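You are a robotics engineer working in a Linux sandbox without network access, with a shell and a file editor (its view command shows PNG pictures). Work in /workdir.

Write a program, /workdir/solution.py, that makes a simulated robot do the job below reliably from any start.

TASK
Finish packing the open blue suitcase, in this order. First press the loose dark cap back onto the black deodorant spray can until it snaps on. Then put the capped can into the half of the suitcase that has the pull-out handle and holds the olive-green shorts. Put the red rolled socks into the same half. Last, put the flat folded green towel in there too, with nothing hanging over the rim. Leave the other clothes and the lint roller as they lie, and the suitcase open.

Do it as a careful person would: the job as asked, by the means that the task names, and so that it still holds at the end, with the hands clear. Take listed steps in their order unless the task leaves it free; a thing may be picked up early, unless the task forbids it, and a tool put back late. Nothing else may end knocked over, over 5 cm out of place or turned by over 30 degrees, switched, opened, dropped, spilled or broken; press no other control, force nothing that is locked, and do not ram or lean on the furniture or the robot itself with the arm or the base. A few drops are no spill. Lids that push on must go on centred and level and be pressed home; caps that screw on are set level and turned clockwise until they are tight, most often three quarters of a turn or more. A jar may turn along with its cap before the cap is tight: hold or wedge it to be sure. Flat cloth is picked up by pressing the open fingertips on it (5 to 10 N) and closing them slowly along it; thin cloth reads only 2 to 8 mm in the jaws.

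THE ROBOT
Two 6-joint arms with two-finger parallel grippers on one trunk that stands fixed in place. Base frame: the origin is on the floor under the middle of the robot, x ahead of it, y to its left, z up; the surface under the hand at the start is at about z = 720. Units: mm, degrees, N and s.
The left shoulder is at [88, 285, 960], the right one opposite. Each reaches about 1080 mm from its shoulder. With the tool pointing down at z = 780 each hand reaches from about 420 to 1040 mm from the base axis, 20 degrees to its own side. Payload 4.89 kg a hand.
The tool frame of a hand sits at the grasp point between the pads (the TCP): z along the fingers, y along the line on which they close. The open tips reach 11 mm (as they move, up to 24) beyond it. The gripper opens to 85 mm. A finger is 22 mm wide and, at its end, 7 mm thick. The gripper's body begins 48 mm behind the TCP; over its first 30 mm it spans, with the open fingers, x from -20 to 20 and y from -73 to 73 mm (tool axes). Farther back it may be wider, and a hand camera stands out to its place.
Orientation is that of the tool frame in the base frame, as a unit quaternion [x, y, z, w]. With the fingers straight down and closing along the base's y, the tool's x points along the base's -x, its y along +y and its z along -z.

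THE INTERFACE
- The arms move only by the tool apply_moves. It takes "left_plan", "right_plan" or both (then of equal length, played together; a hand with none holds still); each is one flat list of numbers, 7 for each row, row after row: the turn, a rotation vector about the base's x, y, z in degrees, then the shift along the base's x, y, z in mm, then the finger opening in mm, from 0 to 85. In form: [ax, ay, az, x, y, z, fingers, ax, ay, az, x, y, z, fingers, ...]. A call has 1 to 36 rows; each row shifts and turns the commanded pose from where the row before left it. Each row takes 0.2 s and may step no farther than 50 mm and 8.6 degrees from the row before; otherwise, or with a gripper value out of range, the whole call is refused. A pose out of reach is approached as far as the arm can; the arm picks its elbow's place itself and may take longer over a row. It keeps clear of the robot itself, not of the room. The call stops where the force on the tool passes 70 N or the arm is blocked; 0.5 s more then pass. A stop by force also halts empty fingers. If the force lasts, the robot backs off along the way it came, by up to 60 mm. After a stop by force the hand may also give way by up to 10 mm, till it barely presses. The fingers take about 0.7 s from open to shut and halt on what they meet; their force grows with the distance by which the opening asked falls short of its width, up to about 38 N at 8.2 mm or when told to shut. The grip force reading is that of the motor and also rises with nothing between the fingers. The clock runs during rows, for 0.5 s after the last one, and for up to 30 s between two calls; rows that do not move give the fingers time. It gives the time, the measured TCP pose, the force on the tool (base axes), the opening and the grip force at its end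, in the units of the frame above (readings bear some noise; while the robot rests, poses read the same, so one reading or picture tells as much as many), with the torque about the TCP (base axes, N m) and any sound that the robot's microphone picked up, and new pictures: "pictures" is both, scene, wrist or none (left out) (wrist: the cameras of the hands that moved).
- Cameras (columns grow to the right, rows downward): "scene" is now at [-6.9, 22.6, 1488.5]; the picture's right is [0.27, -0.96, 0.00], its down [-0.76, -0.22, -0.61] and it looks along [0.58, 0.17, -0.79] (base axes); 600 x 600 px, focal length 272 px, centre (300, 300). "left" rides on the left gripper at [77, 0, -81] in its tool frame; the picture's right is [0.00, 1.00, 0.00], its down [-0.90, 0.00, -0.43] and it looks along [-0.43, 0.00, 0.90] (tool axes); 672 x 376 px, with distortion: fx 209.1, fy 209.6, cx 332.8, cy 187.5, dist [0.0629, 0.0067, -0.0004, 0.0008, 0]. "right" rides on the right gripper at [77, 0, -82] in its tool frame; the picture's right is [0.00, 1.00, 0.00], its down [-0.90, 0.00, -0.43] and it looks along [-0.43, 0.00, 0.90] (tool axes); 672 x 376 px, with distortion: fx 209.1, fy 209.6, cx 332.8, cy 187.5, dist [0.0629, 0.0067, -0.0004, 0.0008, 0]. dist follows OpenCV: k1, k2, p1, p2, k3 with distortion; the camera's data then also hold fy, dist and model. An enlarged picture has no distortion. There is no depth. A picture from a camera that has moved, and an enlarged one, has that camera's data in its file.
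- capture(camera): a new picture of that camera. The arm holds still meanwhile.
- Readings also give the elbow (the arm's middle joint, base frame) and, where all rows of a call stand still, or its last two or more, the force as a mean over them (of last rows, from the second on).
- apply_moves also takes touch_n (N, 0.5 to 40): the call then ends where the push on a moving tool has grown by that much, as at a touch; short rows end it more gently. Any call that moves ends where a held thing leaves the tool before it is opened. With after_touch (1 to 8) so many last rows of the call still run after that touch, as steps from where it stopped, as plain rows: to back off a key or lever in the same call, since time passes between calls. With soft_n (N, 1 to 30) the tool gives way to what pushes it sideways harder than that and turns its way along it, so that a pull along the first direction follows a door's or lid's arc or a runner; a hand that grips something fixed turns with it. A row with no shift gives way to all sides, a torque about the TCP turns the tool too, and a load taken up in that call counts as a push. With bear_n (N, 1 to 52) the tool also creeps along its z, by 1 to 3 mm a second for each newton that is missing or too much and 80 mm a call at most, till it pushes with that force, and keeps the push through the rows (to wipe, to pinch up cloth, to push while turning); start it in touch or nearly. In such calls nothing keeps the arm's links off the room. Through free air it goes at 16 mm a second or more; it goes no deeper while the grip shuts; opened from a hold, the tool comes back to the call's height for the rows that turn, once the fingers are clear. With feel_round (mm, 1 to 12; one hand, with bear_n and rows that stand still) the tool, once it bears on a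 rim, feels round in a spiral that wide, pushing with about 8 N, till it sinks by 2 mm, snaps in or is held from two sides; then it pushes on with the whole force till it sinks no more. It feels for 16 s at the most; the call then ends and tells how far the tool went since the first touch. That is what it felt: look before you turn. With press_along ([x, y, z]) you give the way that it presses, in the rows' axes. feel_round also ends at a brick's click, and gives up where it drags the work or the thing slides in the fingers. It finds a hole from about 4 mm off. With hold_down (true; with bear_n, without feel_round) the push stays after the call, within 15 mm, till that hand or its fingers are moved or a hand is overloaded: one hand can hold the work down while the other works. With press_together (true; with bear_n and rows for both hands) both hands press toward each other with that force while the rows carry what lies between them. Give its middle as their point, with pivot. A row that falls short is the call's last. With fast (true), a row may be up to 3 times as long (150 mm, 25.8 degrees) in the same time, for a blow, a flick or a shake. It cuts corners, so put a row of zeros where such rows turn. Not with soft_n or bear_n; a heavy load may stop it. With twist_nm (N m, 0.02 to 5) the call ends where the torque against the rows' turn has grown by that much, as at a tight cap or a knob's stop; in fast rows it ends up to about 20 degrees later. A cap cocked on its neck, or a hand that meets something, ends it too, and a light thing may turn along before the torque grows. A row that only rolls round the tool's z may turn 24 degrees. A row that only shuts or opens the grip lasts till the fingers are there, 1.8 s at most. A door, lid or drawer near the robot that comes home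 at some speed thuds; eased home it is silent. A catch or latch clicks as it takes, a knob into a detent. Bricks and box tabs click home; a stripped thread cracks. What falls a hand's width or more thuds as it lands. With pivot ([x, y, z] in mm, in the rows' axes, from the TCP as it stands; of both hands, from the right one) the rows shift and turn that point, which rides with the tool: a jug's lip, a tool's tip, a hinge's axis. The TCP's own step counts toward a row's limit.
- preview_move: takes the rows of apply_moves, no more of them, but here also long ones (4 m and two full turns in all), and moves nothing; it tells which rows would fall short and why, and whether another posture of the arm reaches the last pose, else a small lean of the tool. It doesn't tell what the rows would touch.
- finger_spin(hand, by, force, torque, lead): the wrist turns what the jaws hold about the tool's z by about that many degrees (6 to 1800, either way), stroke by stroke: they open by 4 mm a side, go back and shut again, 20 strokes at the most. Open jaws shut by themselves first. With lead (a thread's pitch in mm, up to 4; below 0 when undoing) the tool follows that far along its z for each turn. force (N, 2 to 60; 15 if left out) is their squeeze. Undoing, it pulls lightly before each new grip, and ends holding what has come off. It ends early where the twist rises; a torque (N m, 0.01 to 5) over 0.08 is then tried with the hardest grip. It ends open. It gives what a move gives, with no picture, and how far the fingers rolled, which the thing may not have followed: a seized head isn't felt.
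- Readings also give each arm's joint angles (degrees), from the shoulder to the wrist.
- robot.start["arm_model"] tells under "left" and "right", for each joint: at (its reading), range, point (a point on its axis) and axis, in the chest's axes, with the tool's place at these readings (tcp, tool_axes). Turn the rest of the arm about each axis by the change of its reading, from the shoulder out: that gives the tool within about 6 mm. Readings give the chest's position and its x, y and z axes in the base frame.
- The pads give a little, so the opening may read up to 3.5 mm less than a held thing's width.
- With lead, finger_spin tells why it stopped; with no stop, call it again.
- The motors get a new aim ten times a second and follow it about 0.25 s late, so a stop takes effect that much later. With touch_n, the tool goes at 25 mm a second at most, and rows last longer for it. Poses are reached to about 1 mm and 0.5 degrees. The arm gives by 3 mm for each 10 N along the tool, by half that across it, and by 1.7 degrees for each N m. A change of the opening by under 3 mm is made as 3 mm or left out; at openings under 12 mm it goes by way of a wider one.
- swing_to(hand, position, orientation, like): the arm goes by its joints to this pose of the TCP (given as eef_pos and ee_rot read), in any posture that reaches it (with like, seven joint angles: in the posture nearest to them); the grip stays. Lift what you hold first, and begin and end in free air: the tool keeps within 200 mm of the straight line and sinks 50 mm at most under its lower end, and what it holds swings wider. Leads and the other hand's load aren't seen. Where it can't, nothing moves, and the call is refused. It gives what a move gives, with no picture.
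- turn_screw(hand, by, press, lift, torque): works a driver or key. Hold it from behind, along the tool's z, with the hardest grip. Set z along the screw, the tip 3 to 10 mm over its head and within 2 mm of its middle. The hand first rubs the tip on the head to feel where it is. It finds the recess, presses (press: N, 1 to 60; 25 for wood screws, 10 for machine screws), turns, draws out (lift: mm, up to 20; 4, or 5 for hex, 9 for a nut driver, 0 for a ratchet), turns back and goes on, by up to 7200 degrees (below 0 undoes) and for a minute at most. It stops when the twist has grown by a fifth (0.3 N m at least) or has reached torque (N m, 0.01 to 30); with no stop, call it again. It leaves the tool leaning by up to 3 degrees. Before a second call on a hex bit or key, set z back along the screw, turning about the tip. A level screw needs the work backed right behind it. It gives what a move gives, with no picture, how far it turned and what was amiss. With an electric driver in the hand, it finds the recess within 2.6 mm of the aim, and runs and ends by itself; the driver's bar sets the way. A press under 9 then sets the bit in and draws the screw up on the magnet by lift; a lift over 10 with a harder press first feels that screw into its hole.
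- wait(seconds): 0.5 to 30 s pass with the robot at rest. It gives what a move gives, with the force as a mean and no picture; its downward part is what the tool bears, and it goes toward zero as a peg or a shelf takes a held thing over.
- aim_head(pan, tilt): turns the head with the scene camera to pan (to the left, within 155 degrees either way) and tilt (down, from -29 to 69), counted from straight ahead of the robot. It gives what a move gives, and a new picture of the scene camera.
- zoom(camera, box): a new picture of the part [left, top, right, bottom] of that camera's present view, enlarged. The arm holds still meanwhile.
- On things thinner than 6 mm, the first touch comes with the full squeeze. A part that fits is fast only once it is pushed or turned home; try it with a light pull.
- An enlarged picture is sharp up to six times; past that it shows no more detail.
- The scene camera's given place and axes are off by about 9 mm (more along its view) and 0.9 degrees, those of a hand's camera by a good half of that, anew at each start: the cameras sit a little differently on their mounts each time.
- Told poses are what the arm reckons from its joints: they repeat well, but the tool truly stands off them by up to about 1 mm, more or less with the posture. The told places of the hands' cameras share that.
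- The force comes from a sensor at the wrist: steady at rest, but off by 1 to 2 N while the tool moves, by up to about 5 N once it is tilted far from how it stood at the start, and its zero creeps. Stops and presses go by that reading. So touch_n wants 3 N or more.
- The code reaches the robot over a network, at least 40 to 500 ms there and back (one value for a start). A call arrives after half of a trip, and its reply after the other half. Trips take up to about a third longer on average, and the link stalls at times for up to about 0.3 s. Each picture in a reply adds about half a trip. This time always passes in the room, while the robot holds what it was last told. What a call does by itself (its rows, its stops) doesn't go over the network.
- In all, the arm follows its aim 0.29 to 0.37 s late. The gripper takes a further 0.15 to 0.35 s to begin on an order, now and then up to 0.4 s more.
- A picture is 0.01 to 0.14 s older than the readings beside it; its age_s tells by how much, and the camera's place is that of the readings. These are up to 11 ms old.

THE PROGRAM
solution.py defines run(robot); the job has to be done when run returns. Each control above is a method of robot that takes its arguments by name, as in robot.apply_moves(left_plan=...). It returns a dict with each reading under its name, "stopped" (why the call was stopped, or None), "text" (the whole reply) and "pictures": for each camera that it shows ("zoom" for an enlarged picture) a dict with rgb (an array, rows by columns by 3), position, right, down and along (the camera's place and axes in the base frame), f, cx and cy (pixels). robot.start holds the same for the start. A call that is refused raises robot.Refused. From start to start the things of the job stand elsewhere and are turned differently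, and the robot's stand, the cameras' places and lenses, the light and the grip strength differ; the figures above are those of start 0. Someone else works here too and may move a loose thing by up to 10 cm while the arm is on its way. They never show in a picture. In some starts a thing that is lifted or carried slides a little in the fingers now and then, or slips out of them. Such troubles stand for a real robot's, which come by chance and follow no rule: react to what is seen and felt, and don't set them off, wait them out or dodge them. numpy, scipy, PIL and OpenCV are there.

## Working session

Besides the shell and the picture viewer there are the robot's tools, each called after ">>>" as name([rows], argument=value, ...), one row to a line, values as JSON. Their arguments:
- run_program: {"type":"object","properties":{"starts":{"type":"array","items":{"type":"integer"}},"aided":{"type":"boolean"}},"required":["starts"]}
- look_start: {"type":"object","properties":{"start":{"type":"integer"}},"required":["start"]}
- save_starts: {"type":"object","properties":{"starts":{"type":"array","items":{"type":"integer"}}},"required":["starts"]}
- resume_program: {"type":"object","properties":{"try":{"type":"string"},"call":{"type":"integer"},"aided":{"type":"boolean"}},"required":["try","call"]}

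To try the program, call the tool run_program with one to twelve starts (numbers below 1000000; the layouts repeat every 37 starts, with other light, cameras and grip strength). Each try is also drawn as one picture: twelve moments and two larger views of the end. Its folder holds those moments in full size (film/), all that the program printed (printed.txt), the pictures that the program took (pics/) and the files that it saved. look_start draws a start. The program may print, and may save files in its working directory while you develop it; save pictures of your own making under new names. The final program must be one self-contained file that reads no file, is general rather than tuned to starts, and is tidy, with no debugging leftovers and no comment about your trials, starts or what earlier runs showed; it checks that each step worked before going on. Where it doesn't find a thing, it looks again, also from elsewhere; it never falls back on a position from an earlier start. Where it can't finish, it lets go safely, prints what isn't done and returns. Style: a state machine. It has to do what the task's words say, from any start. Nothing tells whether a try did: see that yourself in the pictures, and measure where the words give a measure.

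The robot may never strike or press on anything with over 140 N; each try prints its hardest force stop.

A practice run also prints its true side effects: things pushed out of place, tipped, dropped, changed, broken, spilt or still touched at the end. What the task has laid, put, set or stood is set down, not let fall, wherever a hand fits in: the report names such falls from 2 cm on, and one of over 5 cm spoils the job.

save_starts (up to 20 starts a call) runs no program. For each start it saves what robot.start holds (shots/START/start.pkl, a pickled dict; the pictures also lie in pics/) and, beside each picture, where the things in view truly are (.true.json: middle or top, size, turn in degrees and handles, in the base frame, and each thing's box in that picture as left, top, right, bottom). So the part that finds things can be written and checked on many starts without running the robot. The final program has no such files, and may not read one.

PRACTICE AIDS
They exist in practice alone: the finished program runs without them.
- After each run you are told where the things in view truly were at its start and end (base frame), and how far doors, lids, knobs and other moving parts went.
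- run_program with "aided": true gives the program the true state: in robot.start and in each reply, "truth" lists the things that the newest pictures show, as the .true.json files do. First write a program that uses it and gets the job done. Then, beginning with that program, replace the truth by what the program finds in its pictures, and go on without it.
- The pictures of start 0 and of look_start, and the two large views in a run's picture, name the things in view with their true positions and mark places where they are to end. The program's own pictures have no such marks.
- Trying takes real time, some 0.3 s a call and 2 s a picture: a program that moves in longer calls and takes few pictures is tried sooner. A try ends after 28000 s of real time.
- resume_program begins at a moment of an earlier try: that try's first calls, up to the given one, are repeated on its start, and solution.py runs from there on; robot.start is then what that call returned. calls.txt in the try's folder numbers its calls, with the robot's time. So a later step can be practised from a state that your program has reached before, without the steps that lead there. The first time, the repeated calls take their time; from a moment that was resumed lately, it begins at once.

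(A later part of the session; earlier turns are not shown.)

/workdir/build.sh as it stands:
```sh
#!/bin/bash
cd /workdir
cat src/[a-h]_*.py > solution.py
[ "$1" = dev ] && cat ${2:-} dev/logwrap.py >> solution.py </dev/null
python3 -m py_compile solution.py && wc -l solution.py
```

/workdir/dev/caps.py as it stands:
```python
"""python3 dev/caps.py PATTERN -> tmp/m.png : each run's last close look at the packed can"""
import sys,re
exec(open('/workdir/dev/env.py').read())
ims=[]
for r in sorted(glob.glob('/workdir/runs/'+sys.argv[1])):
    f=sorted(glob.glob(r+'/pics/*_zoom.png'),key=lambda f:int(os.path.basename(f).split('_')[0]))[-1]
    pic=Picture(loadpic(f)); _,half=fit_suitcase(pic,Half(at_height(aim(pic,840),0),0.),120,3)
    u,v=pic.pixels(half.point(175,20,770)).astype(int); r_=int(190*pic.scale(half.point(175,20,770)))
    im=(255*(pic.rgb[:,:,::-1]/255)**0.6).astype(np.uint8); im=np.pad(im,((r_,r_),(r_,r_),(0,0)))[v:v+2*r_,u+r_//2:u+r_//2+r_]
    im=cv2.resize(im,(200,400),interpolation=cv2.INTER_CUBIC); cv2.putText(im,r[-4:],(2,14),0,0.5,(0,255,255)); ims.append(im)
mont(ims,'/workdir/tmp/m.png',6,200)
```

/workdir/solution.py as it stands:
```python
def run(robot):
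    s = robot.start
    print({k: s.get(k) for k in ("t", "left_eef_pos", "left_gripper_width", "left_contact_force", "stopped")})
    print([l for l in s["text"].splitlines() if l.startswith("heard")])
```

>>> resume_program(try="062_start1095", call=64)

```text
start 1095: the program ran to its end; ended at 142 s after 0 calls; force stops 0; side effects: none; picture: runs/067_start1095/film.png
truly, at the start (base frame, mm): deodorant can middle [327.0, 88.0, 797.0], turned 107.0 degrees; suitcase middle [561.0, -184.0, 780.0], turned -90.0 degrees; clean rolled socks middle [750.0, 70.0, 748.0]; folded towel middle [402.0, 600.0, 725.0], its own corners [[507.0, 751.0, 723.0], [499.0, 749.0, 729.0], [500.0, 451.0, 728.0], [503.0, 453.0, 723.0]], 53% lying open; dirt-bike t-shirt middle [589.0, 277.0, 726.0], its own corners (two of the hem, then the upper outer ends) [[279.0, 222.0, 731.0], [278.0, 219.0, 727.0], [778.0, 245.0, 725.0], [758.0, 372.0, 732.0]], the middle of its top edge [858.0, 323.0, 722.0], 51% lying open; grey lint roller roll middle [582.0, 163.0, 748.0], turned to -0.7 degrees (shut 0.0, open 360.0); suitcase pull handle middle [457.0, -198.0, 734.0], slid to 0.0 (shut 0.0, open 400.0); lint roller middle [505.0, 158.0, 745.0], turned -86.0 degrees; olive shorts middle [381.0, -156.0, 770.0], its own corners (two of the hem, then the upper outer ends) [[308.0, -39.0, 792.0], [308.0, -257.0, 756.0], [466.0, -234.0, 747.0], [423.0, -24.0, 747.0]], the middle of its top edge [424.0, -155.0, 747.0], 27% lying open; baggage label middle [578.0, 17.0, 816.0], its own corners [[547.0, 16.0, 794.0], [618.0, 19.0, 798.0], [587.0, 17.0, 829.0], [564.0, 17.0, 835.0]], 24% lying open; lid inner wheel middle [872.0, -455.0, 754.0], turned to 0.0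 degrees (shut 0.0, open 360.0); suitcase lid middle [562.0, -603.0, 750.0], turned to 180.0 degrees (shut 0.0, open 180.0)
truly, at the end (base frame, mm): deodorant can middle [730.0, -239.0, 770.0], turned -1.0 degrees; suitcase middle [561.0, -184.0, 780.0], turned -90.0 degrees; clean rolled socks middle [750.0, 70.0, 748.0]; folded towel middle [402.0, 600.0, 725.0], its own corners [[507.0, 751.0, 723.0], [499.0, 749.0, 729.0], [500.0, 451.0, 728.0], [503.0, 453.0, 723.0]], 53% lying open; lid middle [731.0, -172.0, 770.0], turned 179.0 degrees; suitcase pull handle middle [457.0, -198.0, 734.0], slid to 0.0 (shut 0.0, open 400.0); lock-side suitcase hook middle [405.0, -810.0, 815.0], turned to 90.0 degrees (shut 0.0, open 90.0); olive shorts middle [381.0, -156.0, 770.0], its own corners (two of the hem, then the upper outer ends) [[308.0, -39.0, 792.0], [308.0, -257.0, 756.0], [466.0, -234.0, 747.0], [423.0, -24.0, 747.0]], the middle of its top edge [424.0, -155.0, 747.0], 27% lying open; suitcase lid middle [562.0, -603.0, 750.0], turned to 180.0 degrees (shut 0.0, open 180.0); lint roller middle [505.0, 158.0, 745.0], turned -86.0 degrees
truly, parts that move: grey lint roller roll turns from 0 (shut) to 360 (open) degrees: -0.7 at the start, -0.7 to -0.7 on the way, -0.7 at the end; suitcase pull handle slides from 0 (shut) to 400 (open) mm: 0 at the start, 0 to 0 on the way, 0 at the end; lid inner wheel turns from 0 (shut) to 360 (open) degrees: 0 at the start, 0 to 0 on the way, 0 at the end; suitcase lid turns from 0 (shut) to 180 (open) degrees: 180 at the start, 180 to 180 on the way, 180 at the end; lock-side suitcase hook turns from 0 (shut) to 90 (open) degrees: 90 at the start, 90 to 90 on the way, 90 at the end
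{'t': 141.9, 'left_eef_pos': [708.7, -163.3, 925.3], 'left_gripper_width': 85.1, 'left_contact_force': [0.3, -0.1, 0.1], 'stopped': None}
[]
```

```bash
cd /workdir && ./build.sh && cmp solution.py tmp/solution_062.py && cmp solution.py runs/062_start1106/solution.py && echo "identical to the version tried in run 062"
head -16 solution.py; grep -nEi "trial|practice|debug|truth|\bopen\(|pickle|imwrite|start [0-9]|TODO" solution.py; grep -n "print(" solution.py
python3 - <<'EOF'
import ast,re
s=open('/workdir/solution.py').read(); t=ast.parse(s)
names=[n.name for n in ast.walk(t) if isinstance(n,(ast.FunctionDef,ast.ClassDef))]
names+=[x.id for n in t.body if isinstance(n,ast.Assign) for g in n.targets for x in ast.walk(g) if isinstance(x,ast.Name)]
names+=[(a.asname or a.name) for n in t.body if isinstance(n,(ast.Import,ast.ImportFrom)) for a in n.names]
print('named only once:',[n for n in names if len(re.findall(r'\b'+n+r'\b',s))<2 and n.upper() not in s])
EOF
python3 dev/caps.py '062*'
```

```text
1513 solution.py
identical to the version tried in run 062
"""Cap the deodorant can, then pack the can, the socks and the towel into the suitcase.

Lengths are in mm, angles in degrees, forces in N; places are in the robot's base frame.
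"""
import math
import re
from collections import Counter
from dataclasses import dataclass, replace
from enum import Enum, auto
from itertools import product

import cv2
import numpy as np
from scipy import ndimage, optimize
from scipy.spatial.transform import Rotation

1183:                print("Not done:", "; ".join(name for name, _ in STEPS[step:]))
1188:                print(f"{state.name}: {trouble}")
1204:            print(trouble)
named only once: []
```

View /workdir/tmp/m.png

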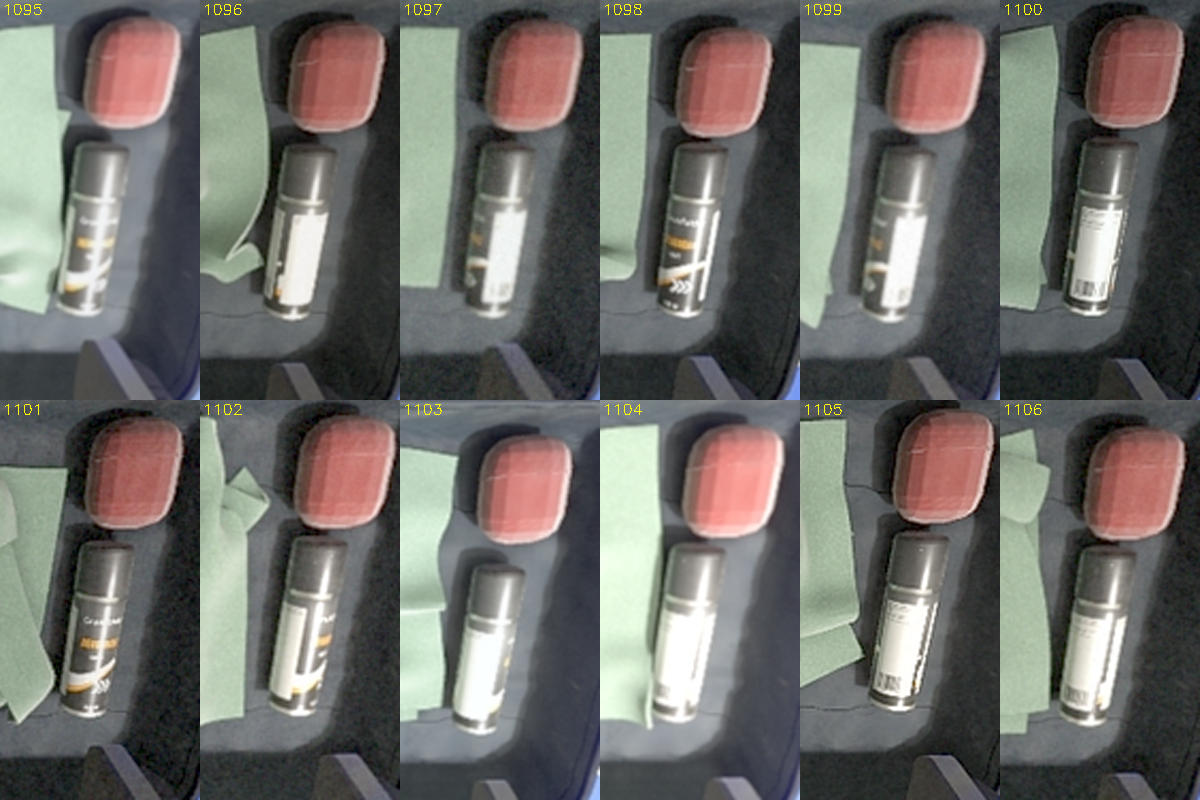

